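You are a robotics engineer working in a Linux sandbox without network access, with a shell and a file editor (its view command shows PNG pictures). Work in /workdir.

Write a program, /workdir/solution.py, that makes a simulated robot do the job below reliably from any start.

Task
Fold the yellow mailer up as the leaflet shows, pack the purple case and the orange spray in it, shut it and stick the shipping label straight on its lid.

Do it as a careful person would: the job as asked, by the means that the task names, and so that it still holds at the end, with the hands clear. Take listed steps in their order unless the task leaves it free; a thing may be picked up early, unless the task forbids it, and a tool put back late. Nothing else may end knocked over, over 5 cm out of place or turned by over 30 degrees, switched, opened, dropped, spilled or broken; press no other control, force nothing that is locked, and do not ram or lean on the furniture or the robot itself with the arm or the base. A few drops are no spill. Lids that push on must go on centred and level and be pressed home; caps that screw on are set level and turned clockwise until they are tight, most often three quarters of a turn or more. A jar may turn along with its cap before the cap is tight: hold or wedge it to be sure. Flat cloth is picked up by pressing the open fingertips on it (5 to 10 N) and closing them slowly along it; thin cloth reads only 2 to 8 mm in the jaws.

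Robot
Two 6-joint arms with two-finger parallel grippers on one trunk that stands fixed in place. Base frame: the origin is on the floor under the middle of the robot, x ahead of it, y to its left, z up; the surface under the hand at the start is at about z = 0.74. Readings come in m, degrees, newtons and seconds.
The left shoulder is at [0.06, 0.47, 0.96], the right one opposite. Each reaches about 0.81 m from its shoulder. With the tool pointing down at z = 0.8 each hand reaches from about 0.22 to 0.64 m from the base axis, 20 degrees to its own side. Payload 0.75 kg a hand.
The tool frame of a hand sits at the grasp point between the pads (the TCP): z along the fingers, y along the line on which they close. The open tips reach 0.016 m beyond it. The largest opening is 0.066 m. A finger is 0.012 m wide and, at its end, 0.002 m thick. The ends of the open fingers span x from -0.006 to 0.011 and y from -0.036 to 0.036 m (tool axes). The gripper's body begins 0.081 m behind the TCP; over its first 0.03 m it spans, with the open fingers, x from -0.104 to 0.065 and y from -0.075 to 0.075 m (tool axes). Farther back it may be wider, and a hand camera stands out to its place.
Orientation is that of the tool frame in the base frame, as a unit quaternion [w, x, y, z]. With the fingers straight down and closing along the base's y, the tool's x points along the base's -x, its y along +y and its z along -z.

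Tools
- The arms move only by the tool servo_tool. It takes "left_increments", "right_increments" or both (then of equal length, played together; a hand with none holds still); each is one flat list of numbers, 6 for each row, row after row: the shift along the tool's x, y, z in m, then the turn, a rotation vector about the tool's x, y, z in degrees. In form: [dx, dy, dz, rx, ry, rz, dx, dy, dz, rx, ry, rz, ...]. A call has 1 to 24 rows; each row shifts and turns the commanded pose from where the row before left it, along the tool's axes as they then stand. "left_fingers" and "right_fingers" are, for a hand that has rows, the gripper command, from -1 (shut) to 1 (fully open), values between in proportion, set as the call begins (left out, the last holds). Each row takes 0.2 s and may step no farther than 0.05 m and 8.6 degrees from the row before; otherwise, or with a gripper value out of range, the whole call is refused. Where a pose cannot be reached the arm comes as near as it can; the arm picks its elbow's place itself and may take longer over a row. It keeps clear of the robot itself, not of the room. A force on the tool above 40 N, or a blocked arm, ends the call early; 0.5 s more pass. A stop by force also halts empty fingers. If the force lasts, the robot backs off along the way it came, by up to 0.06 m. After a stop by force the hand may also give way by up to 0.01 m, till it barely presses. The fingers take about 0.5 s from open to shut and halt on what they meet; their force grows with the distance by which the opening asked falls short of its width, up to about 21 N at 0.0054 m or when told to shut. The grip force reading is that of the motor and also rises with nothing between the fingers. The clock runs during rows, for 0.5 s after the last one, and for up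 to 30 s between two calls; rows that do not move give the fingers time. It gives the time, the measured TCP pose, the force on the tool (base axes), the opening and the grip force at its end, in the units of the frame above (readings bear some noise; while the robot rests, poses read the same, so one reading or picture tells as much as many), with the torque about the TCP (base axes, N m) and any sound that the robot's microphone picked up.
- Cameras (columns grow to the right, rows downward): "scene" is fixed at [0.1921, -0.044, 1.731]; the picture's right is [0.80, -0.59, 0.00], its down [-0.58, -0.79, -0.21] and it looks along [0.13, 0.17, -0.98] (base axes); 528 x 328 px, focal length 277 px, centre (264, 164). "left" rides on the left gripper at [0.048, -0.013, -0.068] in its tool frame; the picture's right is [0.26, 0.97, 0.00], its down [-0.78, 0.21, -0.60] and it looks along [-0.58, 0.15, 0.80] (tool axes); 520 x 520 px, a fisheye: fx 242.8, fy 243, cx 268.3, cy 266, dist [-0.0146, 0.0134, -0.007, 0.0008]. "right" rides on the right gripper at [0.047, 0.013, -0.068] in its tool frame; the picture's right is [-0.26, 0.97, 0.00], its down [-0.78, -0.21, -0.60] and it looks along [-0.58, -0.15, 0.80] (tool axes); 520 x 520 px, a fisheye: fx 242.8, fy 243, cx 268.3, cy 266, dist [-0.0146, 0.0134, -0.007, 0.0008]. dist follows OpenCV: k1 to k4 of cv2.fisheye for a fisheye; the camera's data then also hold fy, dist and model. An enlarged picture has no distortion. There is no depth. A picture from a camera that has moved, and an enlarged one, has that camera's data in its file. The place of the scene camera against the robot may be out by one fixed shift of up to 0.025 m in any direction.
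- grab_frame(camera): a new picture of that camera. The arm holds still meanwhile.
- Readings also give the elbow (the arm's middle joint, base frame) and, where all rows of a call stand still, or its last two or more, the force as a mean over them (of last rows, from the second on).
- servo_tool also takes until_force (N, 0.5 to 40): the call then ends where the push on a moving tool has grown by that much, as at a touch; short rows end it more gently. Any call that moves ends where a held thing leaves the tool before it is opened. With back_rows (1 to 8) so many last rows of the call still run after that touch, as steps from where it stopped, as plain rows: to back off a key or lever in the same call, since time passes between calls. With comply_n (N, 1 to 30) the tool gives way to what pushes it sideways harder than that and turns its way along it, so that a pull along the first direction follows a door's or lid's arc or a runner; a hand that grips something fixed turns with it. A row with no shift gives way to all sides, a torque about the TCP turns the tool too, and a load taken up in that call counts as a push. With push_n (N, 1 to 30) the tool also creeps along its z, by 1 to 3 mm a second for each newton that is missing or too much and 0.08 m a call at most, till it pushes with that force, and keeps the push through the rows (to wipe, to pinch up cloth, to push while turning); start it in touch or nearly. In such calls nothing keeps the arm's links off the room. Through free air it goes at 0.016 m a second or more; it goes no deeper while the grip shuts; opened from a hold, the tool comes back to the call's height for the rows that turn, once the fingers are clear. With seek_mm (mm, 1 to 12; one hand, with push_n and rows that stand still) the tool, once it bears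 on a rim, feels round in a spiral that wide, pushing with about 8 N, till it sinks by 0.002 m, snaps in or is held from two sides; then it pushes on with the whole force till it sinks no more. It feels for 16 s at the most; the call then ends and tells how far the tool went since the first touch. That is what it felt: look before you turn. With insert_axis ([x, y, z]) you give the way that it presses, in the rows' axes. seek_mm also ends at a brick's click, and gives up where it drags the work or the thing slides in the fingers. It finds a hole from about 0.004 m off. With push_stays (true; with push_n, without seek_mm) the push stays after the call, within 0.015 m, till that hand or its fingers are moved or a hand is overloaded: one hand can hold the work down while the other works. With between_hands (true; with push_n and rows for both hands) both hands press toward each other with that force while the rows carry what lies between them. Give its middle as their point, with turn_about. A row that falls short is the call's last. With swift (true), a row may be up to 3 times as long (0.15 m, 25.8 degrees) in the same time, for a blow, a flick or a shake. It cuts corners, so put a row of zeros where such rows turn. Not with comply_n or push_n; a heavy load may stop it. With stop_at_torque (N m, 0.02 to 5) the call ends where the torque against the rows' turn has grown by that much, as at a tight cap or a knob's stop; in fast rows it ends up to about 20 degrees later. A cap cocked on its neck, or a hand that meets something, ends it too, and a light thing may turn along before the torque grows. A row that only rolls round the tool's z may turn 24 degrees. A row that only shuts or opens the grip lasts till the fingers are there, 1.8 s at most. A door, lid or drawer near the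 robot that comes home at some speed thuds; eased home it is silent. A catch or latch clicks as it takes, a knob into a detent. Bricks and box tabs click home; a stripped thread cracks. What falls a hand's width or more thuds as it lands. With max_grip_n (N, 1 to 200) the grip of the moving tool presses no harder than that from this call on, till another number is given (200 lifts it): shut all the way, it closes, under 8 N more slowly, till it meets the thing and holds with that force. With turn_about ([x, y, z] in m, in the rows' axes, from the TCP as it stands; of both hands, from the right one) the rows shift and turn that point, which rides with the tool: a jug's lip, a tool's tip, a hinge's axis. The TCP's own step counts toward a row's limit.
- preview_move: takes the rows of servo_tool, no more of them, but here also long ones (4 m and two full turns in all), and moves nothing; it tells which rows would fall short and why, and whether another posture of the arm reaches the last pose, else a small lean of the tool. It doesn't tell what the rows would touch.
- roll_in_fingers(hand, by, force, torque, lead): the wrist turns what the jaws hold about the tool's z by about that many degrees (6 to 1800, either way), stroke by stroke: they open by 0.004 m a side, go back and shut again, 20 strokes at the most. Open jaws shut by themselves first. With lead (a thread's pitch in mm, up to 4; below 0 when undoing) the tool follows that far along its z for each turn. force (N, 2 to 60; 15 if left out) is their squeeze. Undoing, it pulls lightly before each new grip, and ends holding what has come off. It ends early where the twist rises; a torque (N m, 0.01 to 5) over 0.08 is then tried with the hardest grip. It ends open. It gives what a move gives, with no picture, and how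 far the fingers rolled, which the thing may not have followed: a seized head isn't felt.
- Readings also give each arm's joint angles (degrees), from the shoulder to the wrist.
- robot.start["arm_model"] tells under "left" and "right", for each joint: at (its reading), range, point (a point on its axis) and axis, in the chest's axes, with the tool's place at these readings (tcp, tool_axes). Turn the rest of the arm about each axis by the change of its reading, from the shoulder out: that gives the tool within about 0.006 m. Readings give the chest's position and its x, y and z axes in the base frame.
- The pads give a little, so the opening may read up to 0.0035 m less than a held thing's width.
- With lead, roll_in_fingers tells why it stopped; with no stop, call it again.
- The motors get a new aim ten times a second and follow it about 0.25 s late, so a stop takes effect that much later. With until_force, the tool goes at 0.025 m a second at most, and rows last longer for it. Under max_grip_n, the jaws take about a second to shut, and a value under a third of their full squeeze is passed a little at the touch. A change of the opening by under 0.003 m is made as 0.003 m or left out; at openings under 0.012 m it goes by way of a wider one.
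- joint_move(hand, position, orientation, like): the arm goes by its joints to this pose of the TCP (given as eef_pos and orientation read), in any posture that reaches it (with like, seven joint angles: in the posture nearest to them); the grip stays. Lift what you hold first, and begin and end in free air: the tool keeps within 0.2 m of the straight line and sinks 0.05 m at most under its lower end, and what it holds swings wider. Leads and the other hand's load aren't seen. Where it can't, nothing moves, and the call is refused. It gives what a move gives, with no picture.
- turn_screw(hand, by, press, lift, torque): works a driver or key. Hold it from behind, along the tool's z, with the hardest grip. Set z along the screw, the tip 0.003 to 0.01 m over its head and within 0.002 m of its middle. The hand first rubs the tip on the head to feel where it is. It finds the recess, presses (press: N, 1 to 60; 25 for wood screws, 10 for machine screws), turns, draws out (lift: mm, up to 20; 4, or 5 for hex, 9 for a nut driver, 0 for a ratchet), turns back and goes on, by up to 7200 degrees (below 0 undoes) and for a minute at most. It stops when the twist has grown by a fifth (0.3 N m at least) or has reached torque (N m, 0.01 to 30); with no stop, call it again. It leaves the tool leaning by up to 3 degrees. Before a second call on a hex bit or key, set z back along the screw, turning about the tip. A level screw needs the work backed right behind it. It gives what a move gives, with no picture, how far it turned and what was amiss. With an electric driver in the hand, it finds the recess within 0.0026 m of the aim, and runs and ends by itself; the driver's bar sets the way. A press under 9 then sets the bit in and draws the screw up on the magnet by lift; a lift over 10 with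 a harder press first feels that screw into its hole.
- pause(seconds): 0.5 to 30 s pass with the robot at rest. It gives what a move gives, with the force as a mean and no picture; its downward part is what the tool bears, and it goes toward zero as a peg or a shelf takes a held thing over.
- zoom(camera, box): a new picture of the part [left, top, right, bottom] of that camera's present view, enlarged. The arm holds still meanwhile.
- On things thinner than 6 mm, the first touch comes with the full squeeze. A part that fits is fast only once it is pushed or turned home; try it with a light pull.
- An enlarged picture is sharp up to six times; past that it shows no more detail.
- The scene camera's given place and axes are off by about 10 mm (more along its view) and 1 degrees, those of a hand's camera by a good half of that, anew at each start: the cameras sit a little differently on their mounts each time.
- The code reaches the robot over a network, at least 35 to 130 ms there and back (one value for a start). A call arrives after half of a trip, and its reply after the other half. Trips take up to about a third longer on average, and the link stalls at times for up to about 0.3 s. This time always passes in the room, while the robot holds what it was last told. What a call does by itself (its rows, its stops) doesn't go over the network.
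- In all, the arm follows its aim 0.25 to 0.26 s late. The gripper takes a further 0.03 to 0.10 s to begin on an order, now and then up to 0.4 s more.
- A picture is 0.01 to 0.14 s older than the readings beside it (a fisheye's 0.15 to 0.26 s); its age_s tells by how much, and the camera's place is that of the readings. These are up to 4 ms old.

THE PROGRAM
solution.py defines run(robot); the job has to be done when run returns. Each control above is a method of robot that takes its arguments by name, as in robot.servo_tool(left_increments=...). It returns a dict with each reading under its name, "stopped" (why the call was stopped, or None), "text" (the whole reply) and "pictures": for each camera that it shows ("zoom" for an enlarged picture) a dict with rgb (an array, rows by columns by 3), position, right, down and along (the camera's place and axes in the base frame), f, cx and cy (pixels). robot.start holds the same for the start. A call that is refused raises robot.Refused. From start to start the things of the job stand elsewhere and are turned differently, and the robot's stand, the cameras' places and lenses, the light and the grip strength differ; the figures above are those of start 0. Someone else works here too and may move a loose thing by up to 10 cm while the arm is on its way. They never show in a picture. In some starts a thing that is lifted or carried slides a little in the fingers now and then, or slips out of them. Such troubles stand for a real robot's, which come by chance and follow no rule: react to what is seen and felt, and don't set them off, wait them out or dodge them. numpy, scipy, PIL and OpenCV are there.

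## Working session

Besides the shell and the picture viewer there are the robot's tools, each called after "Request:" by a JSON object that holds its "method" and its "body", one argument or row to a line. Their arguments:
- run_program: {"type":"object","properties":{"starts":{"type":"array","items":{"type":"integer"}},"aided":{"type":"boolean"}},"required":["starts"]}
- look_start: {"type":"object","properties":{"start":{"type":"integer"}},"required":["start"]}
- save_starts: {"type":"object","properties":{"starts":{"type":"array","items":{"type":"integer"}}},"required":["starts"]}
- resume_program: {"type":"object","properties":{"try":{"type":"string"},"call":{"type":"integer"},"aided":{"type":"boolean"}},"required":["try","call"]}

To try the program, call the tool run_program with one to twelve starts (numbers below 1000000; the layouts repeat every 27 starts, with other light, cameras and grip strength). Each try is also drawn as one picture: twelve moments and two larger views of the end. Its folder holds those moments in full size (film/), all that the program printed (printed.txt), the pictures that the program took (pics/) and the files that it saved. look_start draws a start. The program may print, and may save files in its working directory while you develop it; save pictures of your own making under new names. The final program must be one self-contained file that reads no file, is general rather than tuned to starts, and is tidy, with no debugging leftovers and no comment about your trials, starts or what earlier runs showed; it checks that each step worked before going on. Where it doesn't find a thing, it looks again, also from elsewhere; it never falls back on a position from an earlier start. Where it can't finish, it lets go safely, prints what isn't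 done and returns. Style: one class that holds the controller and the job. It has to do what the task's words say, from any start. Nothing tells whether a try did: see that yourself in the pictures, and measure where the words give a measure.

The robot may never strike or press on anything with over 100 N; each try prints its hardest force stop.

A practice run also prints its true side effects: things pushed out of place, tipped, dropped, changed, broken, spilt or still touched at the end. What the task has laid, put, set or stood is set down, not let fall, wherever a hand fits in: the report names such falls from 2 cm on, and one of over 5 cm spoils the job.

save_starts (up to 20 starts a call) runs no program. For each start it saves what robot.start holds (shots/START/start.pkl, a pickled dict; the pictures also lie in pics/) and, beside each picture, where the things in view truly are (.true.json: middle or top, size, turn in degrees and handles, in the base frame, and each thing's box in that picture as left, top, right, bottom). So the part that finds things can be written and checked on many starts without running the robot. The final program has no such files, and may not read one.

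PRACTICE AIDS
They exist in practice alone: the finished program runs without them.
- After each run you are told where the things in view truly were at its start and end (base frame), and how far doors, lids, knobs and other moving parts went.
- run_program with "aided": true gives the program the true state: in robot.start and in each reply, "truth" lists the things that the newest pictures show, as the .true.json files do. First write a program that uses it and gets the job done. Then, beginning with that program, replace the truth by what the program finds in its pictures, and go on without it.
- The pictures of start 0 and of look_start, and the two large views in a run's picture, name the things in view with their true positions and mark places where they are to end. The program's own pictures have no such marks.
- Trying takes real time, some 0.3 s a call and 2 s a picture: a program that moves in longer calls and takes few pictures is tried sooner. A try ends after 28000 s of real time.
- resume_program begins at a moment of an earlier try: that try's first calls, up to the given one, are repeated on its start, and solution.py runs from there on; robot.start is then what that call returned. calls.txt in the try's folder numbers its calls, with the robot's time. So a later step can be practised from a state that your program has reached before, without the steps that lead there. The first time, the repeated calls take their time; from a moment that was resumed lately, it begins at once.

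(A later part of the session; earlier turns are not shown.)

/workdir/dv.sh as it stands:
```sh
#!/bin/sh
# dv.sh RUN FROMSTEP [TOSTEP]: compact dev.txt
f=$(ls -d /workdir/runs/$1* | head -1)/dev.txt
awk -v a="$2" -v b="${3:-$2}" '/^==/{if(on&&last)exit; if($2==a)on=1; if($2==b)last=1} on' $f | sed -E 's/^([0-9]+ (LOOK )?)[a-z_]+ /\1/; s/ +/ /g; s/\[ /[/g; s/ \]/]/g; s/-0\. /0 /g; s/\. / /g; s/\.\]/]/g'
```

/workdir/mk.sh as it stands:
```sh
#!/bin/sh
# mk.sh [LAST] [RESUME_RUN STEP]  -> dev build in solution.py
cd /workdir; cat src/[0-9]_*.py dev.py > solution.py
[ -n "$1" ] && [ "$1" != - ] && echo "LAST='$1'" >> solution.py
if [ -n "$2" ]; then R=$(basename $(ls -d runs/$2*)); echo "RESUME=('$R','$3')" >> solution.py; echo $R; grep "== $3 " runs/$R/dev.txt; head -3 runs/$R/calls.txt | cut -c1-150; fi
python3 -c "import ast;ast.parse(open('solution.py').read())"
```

Request:
{"method": "resume_program", "body": {
  "try": "109_start5421",
  "call": 478,
  "aided": true
}}

```text
start 5421: the program ran to its end; ended at 984 s after 29 calls; force stops 0; side effects: none; picture: runs/115_start5421/film.png
truly, at the start (base frame, m): yellow mailer middle [0.25, 0.176, 0.749], turned -90.0 degrees; purple case middle [0.341, 0.502, 0.759], turned -169.0 degrees; yellow mailer inside top [0.254, 0.176, 0.751], turned -90.0 degrees; orange spray middle [0.489, 0.448, 0.765], turned -96.0 degrees; shipping label middle [0.36, -0.136, 0.823], turned -90.0 degrees; yellow mailer right back ear middle [0.339, 0.065, 0.749], turned to 0.0 degrees (shut 90.0, open 0.0); yellow mailer right lid wing middle [0.43, 0.076, 0.749], turned to 0.0 degrees (shut 90.0, open 0.0); label feeder middle [0.403, -0.136, 0.785], turned -90.0 degrees; yellow mailer right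 wall top middle [0.25, 0.021, 0.749], turned to -0.0 degrees (shut 90.0, open 0.0); yellow mailer right inner wall middle [0.25, -0.013, 0.749], turned to -0.0 degrees (shut 90.0, open 0.0); yellow mailer right outer wall middle [0.25, 0.056, 0.749], turned to 0.0 degrees (shut 90.0, open 0.0); yellow mailer back wall middle [0.341, 0.176, 0.749], turned to -0.0 degrees (shut 90.0, open 0.0); packing board middle [0.342, 0.176, 0.744], turned -90.0 degrees; yellow mailer lid middle [0.429, 0.176, 0.749], turned to 0.0 degrees (shut 90.0, open 0.0); yellow mailer right front ear middle [0.161, 0.065, 0.749], turned to -0.0 degrees (shut 90.0, open 0.0); yellow mailer tuck flap middle [0.515, 0.176, 0.749], turned to 0.0 degrees (shut 90.0, open 0.0)
truly, at the end (base frame, m): yellow mailer middle [0.395, 0.101, 0.749], turned -91.0 degrees; shipping label middle [0.362, -0.137, 0.823], turned -90.0 degrees; yellow mailer left wall top middle [0.398, 0.186, 0.813], turned to 84.1 degrees (shut 90.0, open 0.0); label feeder middle [0.405, -0.137, 0.785], turned -90.0 degrees; yellow mailer left outer wall middle [0.398, 0.189, 0.781], turned to 89.6 degrees (shut 90.0, open 0.0); yellow mailer left inner wall middle [0.398, 0.182, 0.782], turned to 95.2 degrees (shut 90.0, open 0.0); yellow mailer left lid wing middle [0.398, 0.176, 0.787], turned to 95.0 degrees (shut 90.0, open 0.0); yellow mailer right wall top middle [0.393, 0.016, 0.813], turned to 81.2 degrees (shut 90.0, open 0.0); yellow mailer right outer wall middle [0.393, 0.012, 0.781], turned to 89.6 degrees (shut 90.0, open 0.0); yellow mailer right inner wall middle [0.393, 0.02, 0.783], turned to 98.0 degrees (shut 90.0, open 0.0); yellow mailer right lid wing middle [0.394, 0.026, 0.787], turned to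 94.4 degrees (shut 90.0, open 0.0); packing board middle [0.344, 0.175, 0.744], turned -90.0 degrees; yellow mailer lid middle [0.396, 0.101, 0.81], turned to 91.4 degrees (shut 90.0, open 0.0); yellow mailer tuck flap middle [0.339, 0.102, 0.78], turned to 88.1 degrees (shut 90.0, open 0.0); yellow mailer front wall middle [0.336, 0.102, 0.781], turned to 89.5 degrees (shut 90.0, open 0.0); yellow mailer back wall middle [0.454, 0.099, 0.781], turned to 90.9 degrees (shut 90.0, open 0.0)
truly, parts that move: yellow mailer right back ear turns from 90 (shut) to 0 (open) degrees: 0 at the start, 0 to 0 on the way, 0 at the end; yellow mailer right lid wing turns from 90 (shut) to 0 (open) degrees: 0 at the start, 0 to 94.4 on the way, 94.4 at the end; yellow mailer right wall top turns from 90 (shut) to 0 (open) degrees: -0 at the start, -0 to 81.2 on the way, 81.2 at the end; yellow mailer right inner wall turns from 90 (shut) to 0 (open) degrees: -0 at the start, -0 to 98.1 on the way, 98 at the end; yellow mailer right outer wall turns from 90 (shut) to 0 (open) degrees: 0 at the start, 0 to 89.6 on the way, 89.6 at the end; yellow mailer back wall turns from 90 (shut) to 0 (open) degrees: -0 at the start, -0 to 90.9 on the way, 90.9 at the end; yellow mailer lid turns from 90 (shut) to 0 (open) degrees: 0 at the start, -26.7 to 91.4 on the way, 91.4 at the end; yellow mailer right front ear turns from 90 (shut) to 0 (open) degrees: -0 at the start, -0 to 89.5 on the way, 89.5 at the end
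The mailer is folded, packed, shut and labelled.
```

```bash
cd /workdir && sh dv.sh 115 shut_lid | cut -c1-130
```

```text
== shut_lid from call 478
479 l[-22 145 146] e[0 -1 0]f F[-10 2 2] op56.1 M[0.6 0.1 0.3] Lt=84 Li=95 lid=-27
480 l[-21 81 85] e[1 0 0]f F[-9 4 5] op56.1 M[0.6 0.1 0.3]
481 l[-15 81 73] e[7 -6 20] F[-10 4 29] op57.0 M[0.6 0.1 0.3]
482 r[133 -130 153] e[0 0 -1]f F[-12 -6 6] op45.5 M[0.6 0.1 0.3]
483 r[133 -42 155] e[0 -1 0]f F[-15 -12 6] op45.5 M[0.6 0.1 0.3]
484 r[47 -41 179] e[0 0 4]f F[11 8 -4] op45.8 M[1.6 0.1 0.3] tuck=62 lid=6
485 r[-15 -36 128] e[-3 4 6]f F[9 11 -3] op45.8 M[1.6 0.1 0.3] tuck=98 lid=45
486 r[-32 -36 102] e[-5 4 1]f F[-1 2 7] op46.2 M[1.6 0.1 0.3] lid=61
487 r[-37 -34 99] e[-2 6 16] F[-2 2 14] op46.4 M[1.6 0.1 0.3] tuck=100
488 STOP stopped in row 6 (right hand): the held thing left the tool; the commanded pose is now the measured one
491 r[-15 -38 101] e[-2 2 4]f F[0 3 7] op46.2 M[2.6 -0.9 0.3] tuck=117
492 r[-35 -38 87] e[0 2 4] F[8 10 -6] op46.2 M[2.6 -0.9 0.3] tuck=107 lid=68
493 l[-22 185 155] e[0 -1 -1] F[-3 -1 -8] op56.1 M[2.6 -0.9 0.3] tuck=105
494 r[-35 -28 97] e[4 0 3] F[-7 -10 5] op45.8 M[3.6 -0.9 1.3] tuck=103 lid=70
495 r[-46 -27 96] e[3 0 3] F[10 12 -4] op63.8 M[2.6 -0.9 1.3]
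496 r[-50 -27 69] e[2 0 3] F[2 2 6] op63.8 M[2.6 -0.9 1.3] tuck=89 lid=90
498 r[-52 -27 171] e[0 0 -1] F[0 0 -8] op63.8 M[2.6 -0.9 1.3]
499 r[0 -198 191] e[0 -1 -1]f F[7 8 -3] op63.8 NOTE FEEDER[0 -1 0] M[2.6 -0.9 1.3]
502 LOOK 0.96 1.6s [393.1 101.4 -1.6] err [0 -0.7 -0.5] lid=91/91 tuck=90/88 Lw=100/95 Li=90/95 Ri=94/98
END shut_lid 502 t984 [395 101 -1] lid=91 tuck=88 Li=95 Lt=84
```

```bash
cd /workdir; cat src/4_fold.py
```

```text
    # ------------------------------------------------------------------ getting ready

    def park(self, side):
        """Raise a hand to its own side of the mailer, from where its camera watches it."""
        self.travel(side, self.at((0, side * 200, 190), aim(-side * 85, 65)))

    def calibrate(self):
        """Learn the errors of arms and cameras from pictures of the flat blank."""
        self.overview = self.make_view(SCENE, self.robot.start["pictures"]["scene"])
        self.belief, self.doubt = np.zeros(len(SPREAD)), np.diag(SPREAD ** 2.0)
        self.belief[PLACE] = 320, 110, 0
        guess, doubt, taken = self.belief.copy(), self.doubt, []
        for side in (RIGHT, LEFT):
            self.anchor(side, self.command[side])
            for x, y, z, heading, dip, roll in SURVEY[side]:
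                self.travel(side, (np.array([x, y, MAT + z]), aim(heading, dip, roll)))
                self.wait(.5)
                self.views = [self.photograph(side)]
                if self.update({}, still=True):
                    taken += self.views
            if sum(view["camera"] == side for view in taken) < 5:
                raise RuntimeError(f"the {NAME[side]} hand's camera did not find the blank")
        for side in HANDS:
            self.park(side)
        self.views = taken
        self.belief, self.doubt, _ = self.refine(self.belief, guess, doubt, FINE)
        self.mat_end, self.blank = self.find_mat_end(taken), self.place[:2]
        self.views = [self.photograph(SCENE)]
        self.update({}, still=True)

    def find_mat_end(self, views):
        """The x at which the mat ends behind the blank."""
        ends = []
        for view in views:
            grid, pixels = self.plan_view(view, self.place[:2] + [300, 0], MAT, 200)
            green, bright = self.sample(view["green"], pixels), self.sample(view["hsv"][2], pixels) > 110
            end = green[:-8] & green[3:-5] & ~green[4:-4] & (bright & ~green & ~self.sample(view["yellow"], pixels))[8:]
            ends += list(grid[4:-4, :, 0][end])
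        if len(ends) < 100:
            raise RuntimeError("the far edge of the mat was not seen")
        return np.median(ends) - .5

    # ------------------------------------------------------------------ front and back walls

    def slide_out(self):
        """Push the blank by its wings until the tuck flap overhangs the mat."""
        axes = {LEFT: aim(-60, 75), RIGHT: aim(70, 52)}
        goal = self.mat_end - 271

        def tips(x, z, y=122):
            return [[self.at((x, side * y, z), axes[side], edge=9)] for side in HANDS]

        for _ in range(4):
            if self.place[0] > goal - 5:
                return
            for side, (pose,) in zip(HANDS, tips(138, 60)):
                self.travel(side, pose, opening=0)
            self.move_both(*tips(138, 8), step=10, free=True)
            self.move_both(*tips(138, -4), step=4)
            self.belief[PLACE] = goal, self.place[1], 0
            self.move_both(*tips(155, -4), step=6)
            self.move_both(*tips(149, 40, 124), step=10)
            self.look()
        raise RuntimeError("the blank did not slide to the mat's edge")

    def under_tuck(self, angle, radius, crease, roll, dip=0, heading=-90, y=52, pad=33):
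        """Left fingertip under the tuck flap while all behind a crease is raised by an angle."""
        return self.at((crease + radius * cos(angle), y, 1.5 + radius * sin(angle)),
                       ry(-roll) @ aim(heading, dip, -90), pad)

    def scoop_tuck(self, crease, low, high):
        """Get the lower left finger under the overhanging tuck flap and raise it about a crease."""
        at, scoop, x = self.at, aim(-52, 42, -90), max(280, self.mat_end + 15 - self.place[0])
        self.travel(LEFT, at((x, 100, 50), scoop, 33), opening=66)
        self.move(LEFT, at((x, 90, 8), scoop, 33), step=15, free=True)
        self.move(LEFT, at((x, 85, -5), scoop, 33), at((x, 59, -5), scoop, 33), step=5)
        self.move(LEFT, at((x, 58, 8), scoop, 33), self.under_tuck(low, 279 - crease, crease, low, 36, -60, 56),
                  self.under_tuck(high, 267 - crease, crease, high, 22, -72), step=8)

    def holder(self, to_x):
        """Axes for the right hand on the blank: the farther off that lies, the more it leans, to spare reach."""
        return upright(155, to_x, np.interp(self.place[1], [140, 200], [17, 27]))

    def hold_down(self, x, axes):
        """Press the shut right fingers on the flat blank."""
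        self.move(RIGHT, self.at((x, -55, 75), axes), self.at((x, -55, 20), axes), free=True)
        self.move(RIGHT, self.at((x, -55, -7), axes), step=4)

    def draw_out(self, holder):
        """Draw the blank by its tuck flap away from the trunk, and hold its front wall down."""
        self.hold_down(15, holder)
        self.scoop_tuck(59, 12, 24)
        for opening in (66, 44, 22, 0):
            self.move(LEFT, self.under_tuck(24, 208, 59, 24, 14, -80, 54, opening / 2), opening=opening)
        self.grip(LEFT, 0)
        if not self.holds_card(LEFT):
            raise RuntimeError("the tuck flap is not in the fingers")
        self.back_off(RIGHT, 0, 80)
        self.belief[:2] += np.array([1, .25]) * (345 - self.place[0])
        self.move(LEFT, self.under_tuck(15, 326, -59, 20, 14, -80, 54, 0), step=6)
        self.hold_down(-98, holder)
        for opening in (22, 44, 66):
            self.move(LEFT, self.under_tuck(15, 326, -59, 20, 14, -80, 54, opening / 2), opening=opening)

    def crease_front(self):
        """Hold the front wall down and raise the rest, so that the wall springs up afterwards."""
        at, holder = self.at, self.holder(-3)

        def raised(angle):
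            return self.under_tuck(angle, 322, -59, angle + 5, max(0, 40 - angle), max(-90, -50 - angle))

        self.move(RIGHT, at((100, -122, 110), aim(70, 60)))
        self.travel(RIGHT, at((0, -70, 110), holder), opening=0)
        if self.place[0] < 325:
            self.draw_out(holder)
        else:
            self.hold_down(-98, holder)
            self.scoop_tuck(-59, 8, 20)
        self.move(LEFT, *map(raised, np.linspace(30, 80, 8)))
        self.wait(6)
        self.move(LEFT, *map(raised, (70, 60, 50, 40)))
        self.move(RIGHT, at((-100, -55, 40), holder), at((-100, -70, 110), holder))
        self.move(LEFT, raised(30), raised(20), self.under_tuck(13, 322, -59, 18, 30, -70, 56))

    def crease_back(self):
        """Hold the floor down and raise the lid, so that the back wall stays half up."""
        at, holder = self.at, self.holder(5)
        self.hold_down(-38, holder)
        self.look({"front": 38, "back": 15, "lid": 8})
        self.move(LEFT, *[self.under_tuck(b, 205, 59, min(b, 85), max(0, 45 - b)) for b in np.linspace(27, 108, 10)])
        self.move(LEFT, *[self.under_tuck(b, 205, 59, b) for b in (85, 70, 55)],
                  self.under_tuck(45, 205, 59, 45, pad=0))
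        self.move_both([self.under_tuck(45, 205, 59, 45, y=100, pad=0), self.under_tuck(62, 235, 59, 45, y=125, pad=0),
                        self.under_tuck(68, 235, 59, 45, y=170, pad=0)], [at((-38, -60, 70), holder)])
        self.look({"front": 38, "back": 43, "lid": 0})

    def crease_walls(self):
        """Give the front and back walls a first crease, so that a finger gets behind them."""
        if self.fold("back") < 25:
            self.slide_out()
            self.crease_front()
            self.crease_back()
        if self.fold("front") < 12 or self.fold("back") < 30:
            raise RuntimeError("the front and back walls did not take their creases")

    def square_up(self):
        """Push the back wall's foot with two fingertips: straight, and clear of the trunk.

        The tips stay low on the floor, which keeps the lid's weight from rocking the blank back.
        """
        at, axes = self.at, upright(180, 5)
        self.park(RIGHT)
        self.travel(LEFT, at((0, 150, 170), axes), opening=66)
        for _ in range(3):
            self.move(LEFT, at((10, 0, 100), axes), at((25, 0, 30), axes))
            self.move(LEFT, at((38, 0, 9), axes, edge=9), step=8, free=True)
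            self.move(LEFT, at((46, 0, 2), axes, edge=9), step=4)
            self.belief[PLACE] = max(385, self.place[0] + 4), self.place[1], 0
            self.move(LEFT, at((60, 0, 2), axes, edge=9), step=6)
            self.move(LEFT, at((50, 0, 12), axes, edge=9), at((10, 0, 11), axes), step=10)
            self.move(LEFT, at((10, 0, 60), axes), at((10, 60, 150), axes))
            self.look({"front": self.fold("front"), "back": self.fold("back")})
            if self.place[0] > 372 and abs(self.place[2]) < 8:
                return
        raise RuntimeError("the blank is not clear of the trunk")

    def hold_flap(self, x, y, opening):
        """Press two right fingertips on the right flap, and see where that has left the blank."""
        holder = aim(83, 47)
        self.move(RIGHT, self.at((x, y, 25), holder), opening=opening, free=True)
        self.move(RIGHT, self.at((x, y, 7), holder), self.at((x - 4, y - 8, -12), holder), step=6)
        self.look()

    def bear_on(self, path, angle, limit):
        """Press the left hand on along a wall's path, short of a force stop, till the crease has set."""
        until = self.reading["clock"] + 22
        while self.reading["clock"] < until:
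            if angle < limit and np.linalg.norm(self.reading["left_ft_force"]) < 32:
                angle += 2
                self.move(LEFT, path(angle))
            else:
                self.wait(4)

    def raise_front(self):
        """Fold the front wall far past upright with a finger pad, and hold it there till it has set."""
        at, high = self.at, upright(77, 15)

        def pad(angle, gap=0):
            if angle < 110:
                under = np.interp(angle, [20, 75], [28, 12])
                x, z = -63 - 63.2 * cos(angle) - gap + under * sin(20), 1.5 + 63.2 * sin(angle) - under * cos(20)
            else:
                x, z = -59 - 53 * cos(angle) - 2.5 * sin(angle), 1.5 + 53 * sin(angle) - 2.5 * cos(angle)
            return at((x, -30, z), upright(77, 20), 33)

        self.travel(RIGHT, at((-27, -135, 70), aim(82, 47)), opening=50)
        self.travel(LEFT, at((-110, 40, 130), high, 33), opening=66, roll=-160)
        self.hold_flap(27, -122, 40)
        for limit in (168, 176, 184):
            first = self.fold("front")
            self.move(LEFT, at((-128, -35, 75), high, 33), pad(first - 8, 3), step=10, free=True)
            self.move(LEFT, *map(pad, np.linspace(first - 6, 150, 21)), step=10)
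            self.bear_on(pad, 150, limit)
            self.move(LEFT, *map(pad, (150, 140, 125, 110, 95, 85, 78)), at((-95, -35, 110), high, 33))
            self.look({"front": 96, "back": self.fold("back"), (LEFT, "front ear"): -33, (RIGHT, "front ear"): -33})
            if self.fold("front") > 92:
                break
        self.back_off(RIGHT, 0, 40)
        if self.fold("front") < 86:
            raise RuntimeError("the front wall does not stay up")

    def raise_back(self):
        """Fold the back wall over by the lid, then by the wall itself, stopping short of the front wall."""
        at = self.at

        def push(angle, gap=0, y=None):
            radius, heading, dip, offset, across = blend(
                angle, [40, 65, 85, 110, 125, 140], [192, 188, 170, 130, 100, 54], [-88, -108, -122, -122, -118, -108],
                [14, 4, 8, 28, 44, 66], [15, 8, 5, 4.5, 4.5, 4.5], [56, 52, 46, 35, 25, 15])
            roll = np.interp(angle, [65, 105], [-50, -90])
            return behind(angle, radius, offset + gap, y or across, aim(heading, dip, roll))

        def release(angle):
            heading, dip, y, radius = blend(
                angle, [90, 120, 145], [-128, -120, -108], [22, 40, 66], [56, 35, 15], [80, 70, 54])
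            return behind(angle, radius, 4.5, y, aim(heading, dip, -90))

        def behind(angle, radius, offset, y, axes):
            return at([59, y, 1.5] + ry(-angle) @ [radius, 0, -offset], axes)

        self.travel(LEFT, at((0, 150, 190), upright(-90)), opening=0)
        self.hold_flap(-27, -133, 50)
        for limit in (154, 160, 164):
            first = self.fold("back") - 3
            self.travel(LEFT, push(first, -70, 150))
            self.move(LEFT, push(first, -40, 102), push(first, 6, 100), push(first, 6), step=12, free=True)
            self.move(LEFT, *map(push, np.linspace(first, 144, 23)))
            self.bear_on(push, 144, limit)
            self.move(LEFT, *map(release, np.linspace(150, 95, 7)), release(76),
                      at((115, 110, 120), aim(-120, 25, -70)), at((105, 170, 170), aim(-100, 20, -40)))
            self.look({"front": self.fold("front"), "back": 86, "lid": 0,
                       (LEFT, "back ear"): -10, (RIGHT, "back ear"): -10})
            if self.fold("back") > 81:
                return
        raise RuntimeError("the back wall does not stay up")

    def right_ear(self, wall, angle, above=0):
        """Right fingers from the side on a wall's ear, that wall standing at an angle."""
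        sign = 1 if wall == "back" else -1
        spot = self.on((RIGHT, wall + " ear"), sign * (94 + above), -113, {wall: angle, (RIGHT, wall + " ear"): 0})
        return self.at(spot, ry(sign * (90 - angle)) @ aim(88, 42))

    def hold_wall(self, wall, angle=93):
        """Pinch a wall's right ear and bring the wall upright by it."""
        first = self.fold(wall)
        self.move(RIGHT, self.at((0, -160, 115), aim(85, 45)), self.right_ear(wall, first, 45), opening=60)
        self.move(RIGHT, self.right_ear(wall, first), step=12, free=True)
        self.grip(RIGHT, 0)
        if not self.holds_card(RIGHT):
            raise RuntimeError(f"the {wall} wall's ear is not in the fingers")
        self.move(RIGHT, *[self.right_ear(wall, a, -2) for a in np.linspace(first, angle, 4)])
        self.belief[[FOLD[wall], FOLD[RIGHT, wall + " ear"]]] = angle, 0

    def leave_wall(self):
        self.grip(RIGHT, 30)
        self.back_off(RIGHT, 20, 40)
        self.move(RIGHT, self.at((0, -160, 115), aim(85, 45)), free=True)

    def lean_lid(self):
        """Bend the lid back by its tuck flap, out of the way of all that follows."""
        def pinch(lid, y=50):
            folds = {"back": 93, "lid": lid, "tuck": 0}
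            return self.at(self.on("tuck", 264, y, folds), ry(-93 - lid) @ aim(-90, 0, -90))

        self.back_off(RIGHT, 0, 50)
        for limit in (-58, -68, -78):
            self.hold_wall("back")
            first = self.fold("lid")
            self.travel(LEFT, pinch(first, 150), opening=60)
            self.move(LEFT, pinch(first), free=True)
            self.grip(LEFT, 0)
            self.move(LEFT, *map(pinch, np.linspace(first, limit, 9)))
            self.wait(4)
            self.move(LEFT, *map(pinch, np.linspace(limit, -28, 5)))
            self.grip(LEFT, 44)
            self.move(LEFT, pinch(-28, 150))
            self.travel(LEFT, self.at((40, 200, 130), aim(-95, 45)))
< truncated lines 288-292 >
...timeError("the lid does not lean back")

    # ------------------------------------------------------------------ ears

    def turn_ear(self, wall):
        """Pinch a left ear from above and turn it far round its crease; its wall is still loose."""
        ear = LEFT, wall + " ear"
        sign, dips, roll = (1, (54, 75), 0) if wall == "back" else (-1, (80, 90), 180)

        def pinch(angle, short=0):
            folds = {wall: np.interp(angle - first, [0, 50], [self.fold(wall), 93]), ear: angle}
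            axes = ry(sign * (90 - folds[wall])) @ aim(sign * angle - 90, np.interp(angle, [10, 48], dips), roll)
            tip, axes = self.at(self.on(ear, sign * 92, 121, folds), axes)
            return tip - short * axes[:, 2], axes

        for _ in range(3):
            first = self.fold(ear)
            self.travel(LEFT, pinch(first, 90), opening=32)
            self.move(LEFT, pinch(first), step=15, free=True)
            self.grip(LEFT, 0)
            if self.holds_card(LEFT):
                self.move(LEFT, *map(pinch, np.linspace(first, 140, 24)))
                self.wait(12)
                self.move(LEFT, *map(pinch, np.linspace(132, 87, 7)))
            folded = self.holds_card(LEFT)
            self.grip(LEFT, 24)
            self.back_off(LEFT, 85)
            self.move(LEFT, (self.at((-20, 190, 150), LEVEL)[0], self.aimed(LEFT)[1]))
            self.travel(LEFT, self.at((-12, 190, 130), aim(-90, 55)), opening=30)
            self.look({wall: self.fold(wall), ear: 85 if folded else first})
            if folded:
                return
        raise RuntimeError(f"the left {wall} ear was not folded")

    def fold_left_ears(self):
        """Fold both left ears in while the right hand holds the blank."""
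        self.hold_flap(-10, -130, 50)
        for wall in ("front", "back"):
            if self.fold((LEFT, wall + " ear")) < 60:
                self.turn_ear(wall)

    def sweep_ear(self, sign):
        """Sweep a right ear (-1 front, 1 back) round its crease with a fingertip; its wall is locked."""
        def tip(inward, outward, swing, dip=53, height=16):
            roll = 45 if sign < 0 else np.interp(outward, [-14, 31], [50, 0])
            return self.at((sign * (59 - inward), -85 - outward, height), aim(90 - sign * swing, dip, roll))

        swing = -15 if sign > 0 else 5
        self.move(RIGHT, tip(-34, 60, swing, 55, 70), tip(-32, 38, swing, 55), opening=0, step=18, free=True)
        self.move(RIGHT, tip(-18, 40, swing, 55), tip(12, 42, -8, 55), tip(28, 31, -5), tip(34, 8, 8),
                  tip(33, -14, 18), tip(29, -30, 24), step=8)
        self.wait(8)
        self.move(RIGHT, tip(34, 0, 15), tip(34, 25, 5), tip(40, 65, 0, 52, 55), step=12)
        self.move(RIGHT, self.at((0, -170, 100), aim(90, 52, 10)), free=True)

    def take_left_wall(self):
        """Make sure that the left hand has the locked left wall in its fingers; gives its pose."""
        if not self.holds_wall(LEFT):
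            self.travel(LEFT, self.straddle(LEFT, 85, 130, 90), opening=30, roll=150)
            self.move(LEFT, self.straddle(LEFT, 85, 75, 90), self.straddle(LEFT, 85, 14, 90), step=12, free=True)
            self.grip(LEFT, 0)
        if not self.holds_wall(LEFT):
            raise RuntimeError("the left wall is not in the fingers")
        return self.aimed(LEFT)

    def fold_right_ears(self):
        """Fold both right ears in while the left hand presses the locked left wall down."""
        ears = {1: (RIGHT, "back ear"), -1: (RIGHT, "front ear")}
        tip, axes = self.take_left_wall()
        self.move(LEFT, (tip - [0, 0, 11], axes), step=6)
        self.look({"front": 90, "back": 90, **{ear: self.fold(ear) for ear in ears.values()}})
        for sign, ear in ears.items():
            if self.fold(ear) < 60:
                self.sweep_ear(sign)
        self.move(LEFT, (tip, axes), step=4)
        self.look(dict.fromkeys(ears.values(), 85))
        if min(map(self.fold, ears.values())) < 60:
            raise RuntimeError("a right ear is not folded in")

    # ------------------------------------------------------------------ side walls

    def crease_left_side(self):
        """Hold the left flap down and roll the tray over it, so that the flap springs up afterwards."""
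        at, holder, front = self.at, aim(-90, 55), min(92, self.fold("front"))
        crease = np.array([0, 88, 1.5])
        handle = RIGHT, "front ear"

        def ear(roll, back=0, bent=0):
            spot = self.on(handle, -92, -115, {handle: bent}) - crease
            axes = rx(-roll) @ ry(front - 90) @ aim(90, 28 - roll / 2)
            return at(crease + rx(-roll) @ spot - back * axes[:, 2], axes)

        for roll in (53, 56, 58):
            self.move(LEFT, at((-12, 141, 70), holder), at((-12, 141, 20), holder), opening=30, free=True)
            self.move(LEFT, at((-12, 141, -2), holder), step=5)
            self.move(RIGHT, at((-10, -150, 50), aim(83, 47)), at((-40, -180, 95), aim(85, 40)), free=True)
            self.look()
            bent = min(0, self.fold(handle))
            self.move(RIGHT, ear(0, 55, bent), ear(0, 3, bent), ear(0), opening=66, step=18, free=True)
            self.grip(RIGHT, 0)
            if self.holds_card(RIGHT):
                self.move(RIGHT, *map(ear, np.linspace(5, roll, 10)))
                self.wait(6)
                self.move(RIGHT, *map(ear, np.linspace(47, 30, 4)))
            self.move(LEFT, at((-12, 175, 50), holder), at((-12, 250, 100), holder))
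            if self.holds_card(RIGHT):
                self.move(RIGHT, *map(ear, np.linspace(25, 0, 6)))
            self.grip(RIGHT, 30)
            self.move(RIGHT, ear(0, 45), at((-30, -150, 110), aim(85, 45)), free=True)
            self.look({"front": front, "back": self.fold("back"), (LEFT, "outer"): 23, handle: -9})
            if self.fold((LEFT, "outer")) > 16:
                return
        raise RuntimeError("the left flap lies too low to get under it")

    @staticmethod
    def side_axes(side, dip):
        """Jaws that straddle a side wall."""
        return ry(-15 if side == RIGHT else 0) @ aim(-side * 90, dip, side * 90)

    def under_flap(self, side, angle, dip, overlap=24, gap=0, lift=0):
        """Shut fingers under the free end of a side flap that stands at an angle."""
        y = 88 + 134 * cos(angle) - overlap * cos(dip) + (13 + gap) * sin(dip)
        z = 1.5 + 134 * sin(angle) - overlap * sin(dip) - (13 + gap) * cos(dip)
        return self.at((-4, side * y, z + lift), self.side_axes(side, dip))

    def bend_over(self, side):
        """Bend the upright flap over the ears, opening the jaws so that the outer finger clears the wall."""
        def bend(angle, opening=0):
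            radius = np.interp(angle, [0, 90], [38, 42])
            y, z = max(53, 86 - radius * sin(angle) + 3 * cos(angle)), 66 + radius * cos(angle) + 3 * sin(angle)
            return self.straddle(side, y, z, np.interp(angle, [0, 50], [62, 70]), opening / 2)

        self.move(side, *map(bend, (10, 20, 30, 40)), step=15)
        for opening in (16, 32, 48, 64):
            self.move(side, bend(40, opening), opening=opening)
        self.belief[[FOLD[side, name] for name in ("outer", "top", "inner")]] = CURL
        self.way[side] = []   # the flap stays curled, so the way in is no way out
        self.move(side, *[bend(angle, 64) for angle in (50, 60, 70, 80, 90)], step=15)
        self.move(side, bend(90, 48), opening=48)

    def curled(self, side):
        return self.fold((side, "outer")) > 33 and self.fold((side, "top")) + self.fold((side, "inner")) > 28

    def take_curl(self, side):
        """Come from the side onto a flap that has been bent over before, and push it upright with open jaws."""
        def pose(angle, opening=66, away=(0, 0, 0)):
            spot = [-4, side * 88, 1.5] + rx(side * (angle - 90)) @ [0, side * 7, 50] + away
            return self.at(spot, self.side_axes(side, np.interp(angle, [65, 90], [46, 70])), -side * opening / 2)

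        first = min(self.fold((side, "outer")), 70)
        self.travel(side, pose(first - 8, away=(0, side * 90, 90)), opening=66, roll=side * 150)
        self.move(side, pose(first - 8, away=(0, side * 60, 40)), free=True)
        self.move(side, *map(pose, np.linspace(first - 8, 90, 8)), step=12)
        self.move(side, pose(90, 48), opening=48)

    def straddle(self, side, y, z, dip, pad=0):
        """The pose with one finger on each side of a side wall."""
        return self.at((-4, side * y, z), self.side_axes(side, dip), side * pad)

    def push_in(self, side):
        """Push the inner wall down into the tray; gives whether it went, and comes back up if not."""
        for depth in np.linspace(0, 3, 7):
            y, z, dip = blend(depth, range(4), [98, 94, 92, 92], [48, 41, 35, 28], [72, 76, 80, 84])
            self.move(side, self.straddle(side, y, z, dip, -24), step=4)
            if self.pose(side)[0][2] - self.aimed(side)[0][2] > 7.5:
                self.move(side, self.straddle(side, 98, 53, 70, -24), step=4)
                return False
        return True

    def pinch_side(self, side):
        """Pinch the inner wall to the outer wall."""
        self.clicks = 0
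        for opening, *spot in ((33, 73, 23, 87), (21, 79, 18, 91), (0, 82, 14, 92)):
            self.move(side, self.straddle(side, *spot), step=4)
            self.grip(side, opening)
            if opening:
                self.grip(side, opening + 3)

    def rock_side(self, side):
        """Rock the pinched wall while bearing down on it, till its tabs click home."""
        def height():
            return self.in_mailer(self.pose(side)[0])[2]

        for _ in range(3):
            for dip in (80, 96) * 4:
                if self.clicks or height() < 7:
                    break
                self.move(side, self.straddle(side, 89.5 - self.opening(side) / 2, height() - 9, dip), step=3, swivel=2)
            self.move(side, self.straddle(side, 85, height() - 1, 90), swivel=2)
            if self.clicks:
                self.locked.add(side)
                self.belief[[FOLD[side, name] for name in ("outer", "top", "inner", "front ear", "back ear")]] = 90
                return
            self.grip(side, 16)
            self.move(side, self.straddle(side, 82, 24, 90), step=5)
            self.grip(side, 0)
        raise RuntimeError(f"the {NAME[side]} side wall did not lock")

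    def raise_left_flap(self):
        """Get the shut fingers under the left flap and bring it upright."""
        def under(angle):
            dip, overlap = np.interp(angle, [30, 90], [38, 62]), np.interp(angle, [25, 45], [14, 24])
            return self.under_flap(LEFT, angle, dip, overlap)

        first = self.fold((LEFT, "outer"))
        self.travel(LEFT, self.at((-4, 245, 75), self.side_axes(LEFT, 40)), opening=0, roll=150)
        self.move(LEFT, self.under_flap(LEFT, first, 38, -4, 2), self.under_flap(LEFT, first, 38, 14, 2), free=True)
        self.move(LEFT, *map(under, np.linspace(first, 92, 9)), step=15)

    def close_left_side(self):
        """Roll the left flap over the ears and lock it; the right hand holds the floor, then the back wall."""
        if LEFT in self.locked:
            return
        at, holder = self.at, aim(86, 60)
        self.move(RIGHT, at((-12, -70, 90), holder), at((-12, -61, 22), holder), opening=16, free=True)
        self.move(RIGHT, at((-12, -61, -4), holder), step=5)
        if self.curled(LEFT):
            self.take_curl(LEFT)
        else:
            self.raise_left_flap()
            self.bend_over(LEFT)
        self.move(RIGHT, at((-12, -70, 90), holder))
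        self.hold_wall("back", 90)
        for angle in (90, 87, 84):   # a back wall that leans in catches the inner wall's edge
            self.move(RIGHT, self.right_ear("back", angle, -2))
            if self.push_in(LEFT):
                break
        else:
            raise RuntimeError("the left inner wall does not go down")
        self.move(RIGHT, self.right_ear("back", 93, -2))
        self.pinch_side(LEFT)
        self.rock_side(LEFT)
        self.leave_wall()

    def carry_tray(self):
        """Take the tray by its left wall; gives the hand's pose for any lift and any later place of the tray."""
        tip, axes = self.take_left_wall()
        spot, axes = self.in_mailer(tip), rz(-self.place[2]) @ axes
        return lambda lift: self.at(spot + [0, 0, lift], axes, edge=0)

    def raise_right_flap(self):
        """Lift the tray, and lower it again with its right flap on the right hand."""
        def under(angle, lift=0):
            dip, overlap = np.interp(angle, [20, 90], [34, 62]), np.interp(angle, [0, 30], [18, 24])
            return self.under_flap(RIGHT, angle, dip, overlap, 0, lift)

        carried = self.carry_tray()
        lifted = carried(100)
        self.belief[PLACE] = 390, max(90, self.place[1] - 40), 0
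        self.move(RIGHT, self.at((-20, -200, 170), aim(90, 45, -30)), self.at((-4, -290, 190), aim(90, 40, -50)),
                  opening=0, free=True)
        self.rest[LEFT] = carried(0)
        self.move(LEFT, lifted, carried(130), free=True)
        self.move(RIGHT, self.under_flap(RIGHT, 0, 34, -20, 6, 130), self.under_flap(RIGHT, 0, 34, 18, 6, 130),
                  step=15, free=True)
        shares = np.linspace(0, 1, 10)[1:]
        self.move_both([carried(130 * (1 - k)) for k in shares], [under(60 * k, 130 * (1 - k)) for k in shares],
                       step=30, swivel=8)
        self.move(RIGHT, *map(under, (68, 76, 84, 92)), step=15)
        del self.rest[LEFT]
        if not self.holds_wall(LEFT):
            raise RuntimeError("the tray has slipped out of the fingers")
        self.look({(RIGHT, "outer"): 85, (RIGHT, "top"): 3, (RIGHT, "inner"): 3})

    def close_right_side(self):
        """Roll the right flap over the ears and lock it, the left hand holding the left wall."""
        if RIGHT in self.locked:
            return
        if self.curled(RIGHT):
            self.take_left_wall()
            self.take_curl(RIGHT)
        else:
            self.raise_right_flap()
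            self.bend_over(RIGHT)
        if not any(self.push_in(RIGHT) for _ in range(2)):
            raise RuntimeError("the right inner wall does not go down")
        self.pinch_side(RIGHT)
        self.rock_side(RIGHT)
        self.grip(RIGHT, 28)
        self.back_off(RIGHT, 90)
        self.move(RIGHT, self.at((-20, -200, 170), aim(90, 60, -50)))

    def set_tray(self):
        """Set the tray where both hands reach all of it, clear of the label feeder."""
        carried = self.carry_tray()
        self.move(LEFT, carried(10))
        self.belief[PLACE] = 390, max(90, self.blank[1] - 72), 0
        self.move(LEFT, carried(10), carried(0), step=10)
        self.grip(LEFT, 28)
        self.back_off(LEFT, 90)
        for side in HANDS:
            self.park(side)
        self.look({"lid": self.fold("lid")})
```

```bash
cd /workdir && sh mk.sh - && cat sm.sh
```

```text
#!/bin/sh
# sm.sh RUN...: summary of runs
for r in "$@"; do for d in /workdir/runs/$r*; do echo "## $(basename $d)"; grep -E "^END|STOP|TROUBLE|REFUSED|FAIL|INHAND|NOTE" $d/dev.txt | sed -E 's/^END //; s/ +/ /g; s/\[ /[/g; s/ \]/]/g; s/\.[0-9]?( |\])/\1/g; s/; the commanded.*//; s/\(the readings.*//' | tr '\n' ';' | cut -c1-2400; echo; done; done
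```

Request:
{"method": "run_program", "body": {
  "starts": [7020,7022,7024,7026,7028,7030,7032,7034,7036,7038,7041,7043],
  "aided": true
}}

```text
start 7020: the program ran to its end; ended at 991 s after 534 calls; force stops 0; side effects: none; picture: runs/116_start7020/film.png
truly, at the start (base frame, m): yellow mailer middle [0.3, 0.076, 0.749], turned -90.0 degrees; purple case middle [0.306, 0.376, 0.759], turned -174.0 degrees; yellow mailer inside top [0.304, 0.076, 0.751], turned -90.0 degrees; orange spray middle [0.539, 0.348, 0.765], turned -96.0 degrees; shipping label middle [0.41, -0.236, 0.823], turned -90.0 degrees; yellow mailer right outer wall middle [0.3, -0.044, 0.749], turned to 0.0 degrees (shut 90.0, open 0.0); yellow mailer right wall top middle [0.3, -0.079, 0.749], turned to -0.0 degrees (shut 90.0, open 0.0); yellow mailer right front ear middle [0.211, -0.035, 0.749], turned to -0.0 degrees (shut 90.0, open 0.0); yellow mailer right inner wall middle [0.3, -0.113, 0.749], turned to -0.0 degrees (shut 90.0, open 0.0); yellow mailer right back ear middle [0.389, -0.035, 0.749], turned to 0.0 degrees (shut 90.0, open 0.0); yellow mailer front wall middle [0.21, 0.076, 0.749], turned to 0.0 degrees (shut 90.0, open 0.0); yellow mailer back wall middle [0.391, 0.076, 0.749], turned to -0.0 degrees (shut 90.0, open 0.0); packing board middle [0.392, 0.076, 0.744], turned -90.0 degrees; yellow mailer left inner wall middle [0.3, 0.265, 0.749], turned to -0.0 degrees (shut 90.0, open 0.0); yellow mailer left back ear middle [0.389, 0.187, 0.749], turned to 0.0 degrees (shut 90.0, open 0.0); yellow mailer right lid wing middle [0.48, -0.024, 0.749], turned to 0.0 degrees (shut 90.0, open 0.0)
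truly, at the end (base frame, m): yellow mailer inside top [0.402, 0.085, 0.751], turned -89.0 degrees; shipping label middle [0.401, 0.064, 0.812], turned -89.0 degrees; yellow mailer right wall top middle [0.399, -0.001, 0.813], turned to 88.7 degrees (shut 90.0, open 0.0); yellow mailer left wall top middle [0.397, 0.17, 0.813], turned to 87.5 degrees (shut 90.0, open 0.0); yellow mailer right lid wing middle [0.4, 0.009, 0.787], turned to 93.2 degrees (shut 90.0, open 0.0); yellow mailer right outer wall middle [0.399, -0.004, 0.781], turned to 89.6 degrees (shut 90.0, open 0.0); yellow mailer right inner wall middle [0.399, 0.003, 0.782], turned to 90.7 degrees (shut 90.0, open 0.0); yellow mailer left outer wall middle [0.397, 0.173, 0.781], turned to 89.6 degrees (shut 90.0, open 0.0); yellow mailer left lid wing middle [0.398, 0.16, 0.787], turned to 92.7 degrees (shut 90.0, open 0.0); yellow mailer left inner wall middle [0.397, 0.166, 0.782], turned to 91.8 degrees (shut 90.0, open 0.0); yellow mailer lid middle [0.399, 0.085, 0.81], turned to 91.5 degrees (shut 90.0, open 0.0); yellow mailer front wall middle [0.339, 0.084, 0.781], turned to 89.4 degrees (shut 90.0, open 0.0); yellow mailer tuck flap middle [0.342, 0.084, 0.78], turned to 88.1 degrees (shut 90.0, open 0.0); yellow mailer back wall middle [0.457, 0.085, 0.781], turned to 90.8 degrees (shut 90.0, open 0.0); packing board middle [0.394, 0.076, 0.744], turned -90.0 degrees; label feeder middle [0.455, -0.236, 0.785], turned -90.0 degrees
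truly, parts that move: yellow mailer right outer wall turns from 90 (shut) to 0 (open) degrees: 0 at the start, -0.1 to 90.5 on the way, 89.6 at the end; yellow mailer right wall top turns from 90 (shut) to 0 (open) degrees: -0 at the start, -0 to 99.7 on the way, 88.7 at the end; yellow mailer right front ear turns from 90 (shut) to 0 (open) degrees: -0 at the start, -68.6 to 144.2 on the way, 89.5 at the end; yellow mailer right inner wall turns from 90 (shut) to 0 (open) degrees: -0 at the start, -0 to 108.9 on the way, 90.7 at the end; yellow mailer right back ear turns from 90 (shut) to 0 (open) degrees: 0 at the start, -23.4 to 145.2 on the way, 89.5 at the end; yellow mailer front wall turns from 90 (shut) to 0 (open) degrees: 0 at the start, 0 to 159.6 on the way, 89.4 at the end; yellow mailer back wall turns from 90 (shut) to 0 (open) degrees: -0 at the start, -0 to 146.2 on the way, 90.8 at the end; yellow mailer left inner wall turns from 90 (shut) to 0 (open) degrees: -0 at the start, -0 to 110.8 on the way, 91.8 at the end
The mailer is folded, packed, shut and labelled.

start 7022: the program ran to its end; ended at 1055 s after 530 calls; force stops 0; side effects: none; picture: runs/116_start7022/film.png
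truly, at the start (base frame, m): yellow mailer middle [0.3, 0.076, 0.749], turned -90.0 degrees; purple case middle [0.307, 0.372, 0.759], turned -17.0 degrees; yellow mailer inside top [0.304, 0.076, 0.751], turned -90.0 degrees; orange spray middle [0.541, 0.451, 0.765], turned -10.0 degrees; shipping label middle [0.41, -0.236, 0.823], turned -90.0 degrees; yellow mailer right back ear middle [0.389, -0.035, 0.749], turned to 0.0 degrees (shut 90.0, open 0.0); yellow mailer right outer wall middle [0.3, -0.044, 0.749], turned to 0.0 degrees (shut 90.0, open 0.0); yellow mailer right wall top middle [0.3, -0.079, 0.749], turned to -0.0 degrees (shut 90.0, open 0.0); yellow mailer right inner wall middle [0.3, -0.113, 0.749], turned to -0.0 degrees (shut 90.0, open 0.0); yellow mailer back wall middle [0.391, 0.076, 0.749], turned to -0.0 degrees (shut 90.0, open 0.0); yellow mailer right front ear middle [0.211, -0.035, 0.749], turned to -0.0 degrees (shut 90.0, open 0.0); yellow mailer right lid wing middle [0.48, -0.024, 0.749], turned to 0.0 degrees (shut 90.0, open 0.0); packing board middle [0.392, 0.076, 0.744], turned -90.0 degrees; yellow mailer lid middle [0.479, 0.076, 0.749], turned to 0.0 degrees (shut 90.0, open 0.0); yellow mailer front wall middle [0.21, 0.076, 0.749], turned to 0.0 degrees (shut 90.0, open 0.0); label feeder middle [0.453, -0.236, 0.785], turned -90.0 degrees
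truly, at the end (base frame, m): yellow mailer inside top [0.385, 0.086, 0.751], turned -89.0 degrees; shipping label middle [0.381, 0.067, 0.812], turned -89.0 degrees; yellow mailer right wall top middle [0.382, 0.001, 0.813], turned to 87.6 degrees (shut 90.0, open 0.0); yellow mailer left wall top middle [0.38, 0.172, 0.813], turned to 88.8 degrees (shut 90.0, open 0.0); yellow mailer right lid wing middle [0.383, 0.011, 0.787], turned to 94.9 degrees (shut 90.0, open 0.0); yellow mailer right outer wall middle [0.382, -0.002, 0.781], turned to 89.6 degrees (shut 90.0, open 0.0); yellow mailer right inner wall middle [0.382, 0.005, 0.782], turned to 91.8 degrees (shut 90.0, open 0.0); yellow mailer left outer wall middle [0.38, 0.175, 0.781], turned to 89.6 degrees (shut 90.0, open 0.0); yellow mailer left lid wing middle [0.381, 0.162, 0.787], turned to 94.8 degrees (shut 90.0, open 0.0); yellow mailer left inner wall middle [0.38, 0.168, 0.782], turned to 90.5 degrees (shut 90.0, open 0.0); yellow mailer lid middle [0.382, 0.086, 0.81], turned to 91.5 degrees (shut 90.0, open 0.0); yellow mailer front wall middle [0.322, 0.086, 0.781], turned to 89.4 degrees (shut 90.0, open 0.0); yellow mailer tuck flap middle [0.325, 0.086, 0.78], turned to 88.1 degrees (shut 90.0, open 0.0); yellow mailer back wall middle [0.439, 0.087, 0.781], turned to 90.8 degrees (shut 90.0, open 0.0); packing board middle [0.393, 0.076, 0.744], turned -90.0 degrees; label feeder middle [0.454, -0.236, 0.785], turned -90.0 degrees
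truly, parts that move: yellow mailer right back ear turns from 90 (shut) to 0 (open) degrees: 0 at the start, -25.7 to 146.3 on the way, 89.5 at the end; yellow mailer right outer wall turns from 90 (shut) to 0 (open) degrees: 0 at the start, -0.1 to 90.5 on the way, 89.6 at the end; yellow mailer right wall top turns from 90 (shut) to 0 (open) degrees: -0 at the start, -0 to 99.7 on the way, 87.6 at the end; yellow mailer right inner wall turns from 90 (shut) to 0 (open) degrees: -0 at the start, -0.1 to 106.1 on the way, 91.8 at the end; yellow mailer back wall turns from 90 (shut) to 0 (open) degrees: -0 at the start, -0 to 147 on the way, 90.8 at the end; yellow mailer right front ear turns from 90 (shut) to 0 (open) degrees: -0 at the start, -68.9 to 142.5 on the way, 89.5 at the end; yellow mailer right lid wing turns from 90 (shut) to 0 (open) degrees: 0 at the start, -4.2 to 161.5 on the way, 94.9 at the end; yellow mailer lid turns from 90 (shut) to 0 (open) degrees: 0 at the start, -55.1 to 91.5 on the way, 91.5 at the end
The mailer is folded, packed, shut and labelled.

start 7024: the program ran to its end; ended at 994 s after 534 calls; force stops 0; side effects: none; picture: runs/116_start7024/film.png
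truly, at the start (base frame, m): yellow mailer middle [0.3, 0.076, 0.749], turned -90.0 degrees; purple case middle [0.411, 0.387, 0.759], turned 146.0 degrees; yellow mailer inside top [0.304, 0.076, 0.751], turned -90.0 degrees; orange spray middle [0.527, 0.39, 0.765], turned -176.0 degrees; shipping label middle [0.41, -0.236, 0.823], turned -90.0 degrees; yellow mailer right outer wall middle [0.3, -0.044, 0.749], turned to 0.0 degrees (shut 90.0, open 0.0); yellow mailer right wall top middle [0.3, -0.079, 0.749], turned to -0.0 degrees (shut 90.0, open 0.0); yellow mailer right inner wall middle [0.3, -0.113, 0.749], turned to -0.0 degrees (shut 90.0, open 0.0); yellow mailer right front ear middle [0.211, -0.035, 0.749], turned to -0.0 degrees (shut 90.0, open 0.0); yellow mailer right back ear middle [0.389, -0.035, 0.749], turned to 0.0 degrees (shut 90.0, open 0.0); yellow mailer front wall middle [0.21, 0.076, 0.749], turned to 0.0 degrees (shut 90.0, open 0.0); yellow mailer left inner wall middle [0.3, 0.265, 0.749], turned to -0.0 degrees (shut 90.0, open 0.0); yellow mailer back wall middle [0.391, 0.076, 0.749], turned to -0.0 degrees (shut 90.0, open 0.0); packing board middle [0.392, 0.076, 0.744], turned -90.0 degrees; yellow mailer left wall top middle [0.3, 0.231, 0.749], turned to -0.0 degrees (shut 90.0, open 0.0); yellow mailer right lid wing middle [0.48, -0.024, 0.749], turned to 0.0 degrees (shut 90.0, open 0.0)
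truly, at the end (base frame, m): yellow mailer inside top [0.402, 0.093, 0.751], turned -89.0 degrees; shipping label middle [0.399, 0.073, 0.812], turned -89.0 degrees; yellow mailer right wall top middle [0.4, 0.008, 0.813], turned to 82.1 degrees (shut 90.0, open 0.0); yellow mailer left wall top middle [0.396, 0.178, 0.813], turned to 88.4 degrees (shut 90.0, open 0.0); yellow mailer right outer wall middle [0.4, 0.004, 0.781], turned to 89.6 degrees (shut 90.0, open 0.0); yellow mailer right lid wing middle [0.401, 0.018, 0.787], turned to 95.3 degrees (shut 90.0, open 0.0); yellow mailer right inner wall middle [0.4, 0.012, 0.782], turned to 97.2 degrees (shut 90.0, open 0.0); yellow mailer left outer wall middle [0.396, 0.181, 0.781], turned to 89.6 degrees (shut 90.0, open 0.0); yellow mailer left lid wing middle [0.397, 0.168, 0.787], turned to 95.1 degrees (shut 90.0, open 0.0); yellow mailer left inner wall middle [0.396, 0.174, 0.782], turned to 91.0 degrees (shut 90.0, open 0.0); yellow mailer lid middle [0.398, 0.093, 0.81], turned to 91.5 degrees (shut 90.0, open 0.0); yellow mailer front wall middle [0.338, 0.091, 0.781], turned to 89.4 degrees (shut 90.0, open 0.0); yellow mailer tuck flap middle [0.342, 0.092, 0.78], turned to 88.1 degrees (shut 90.0, open 0.0); packing board middle [0.393, 0.076, 0.744], turned -90.0 degrees; yellow mailer back wall middle [0.456, 0.094, 0.781], turned to 90.8 degrees (shut 90.0, open 0.0); label feeder middle [0.454, -0.236, 0.785], turned -90.0 degrees
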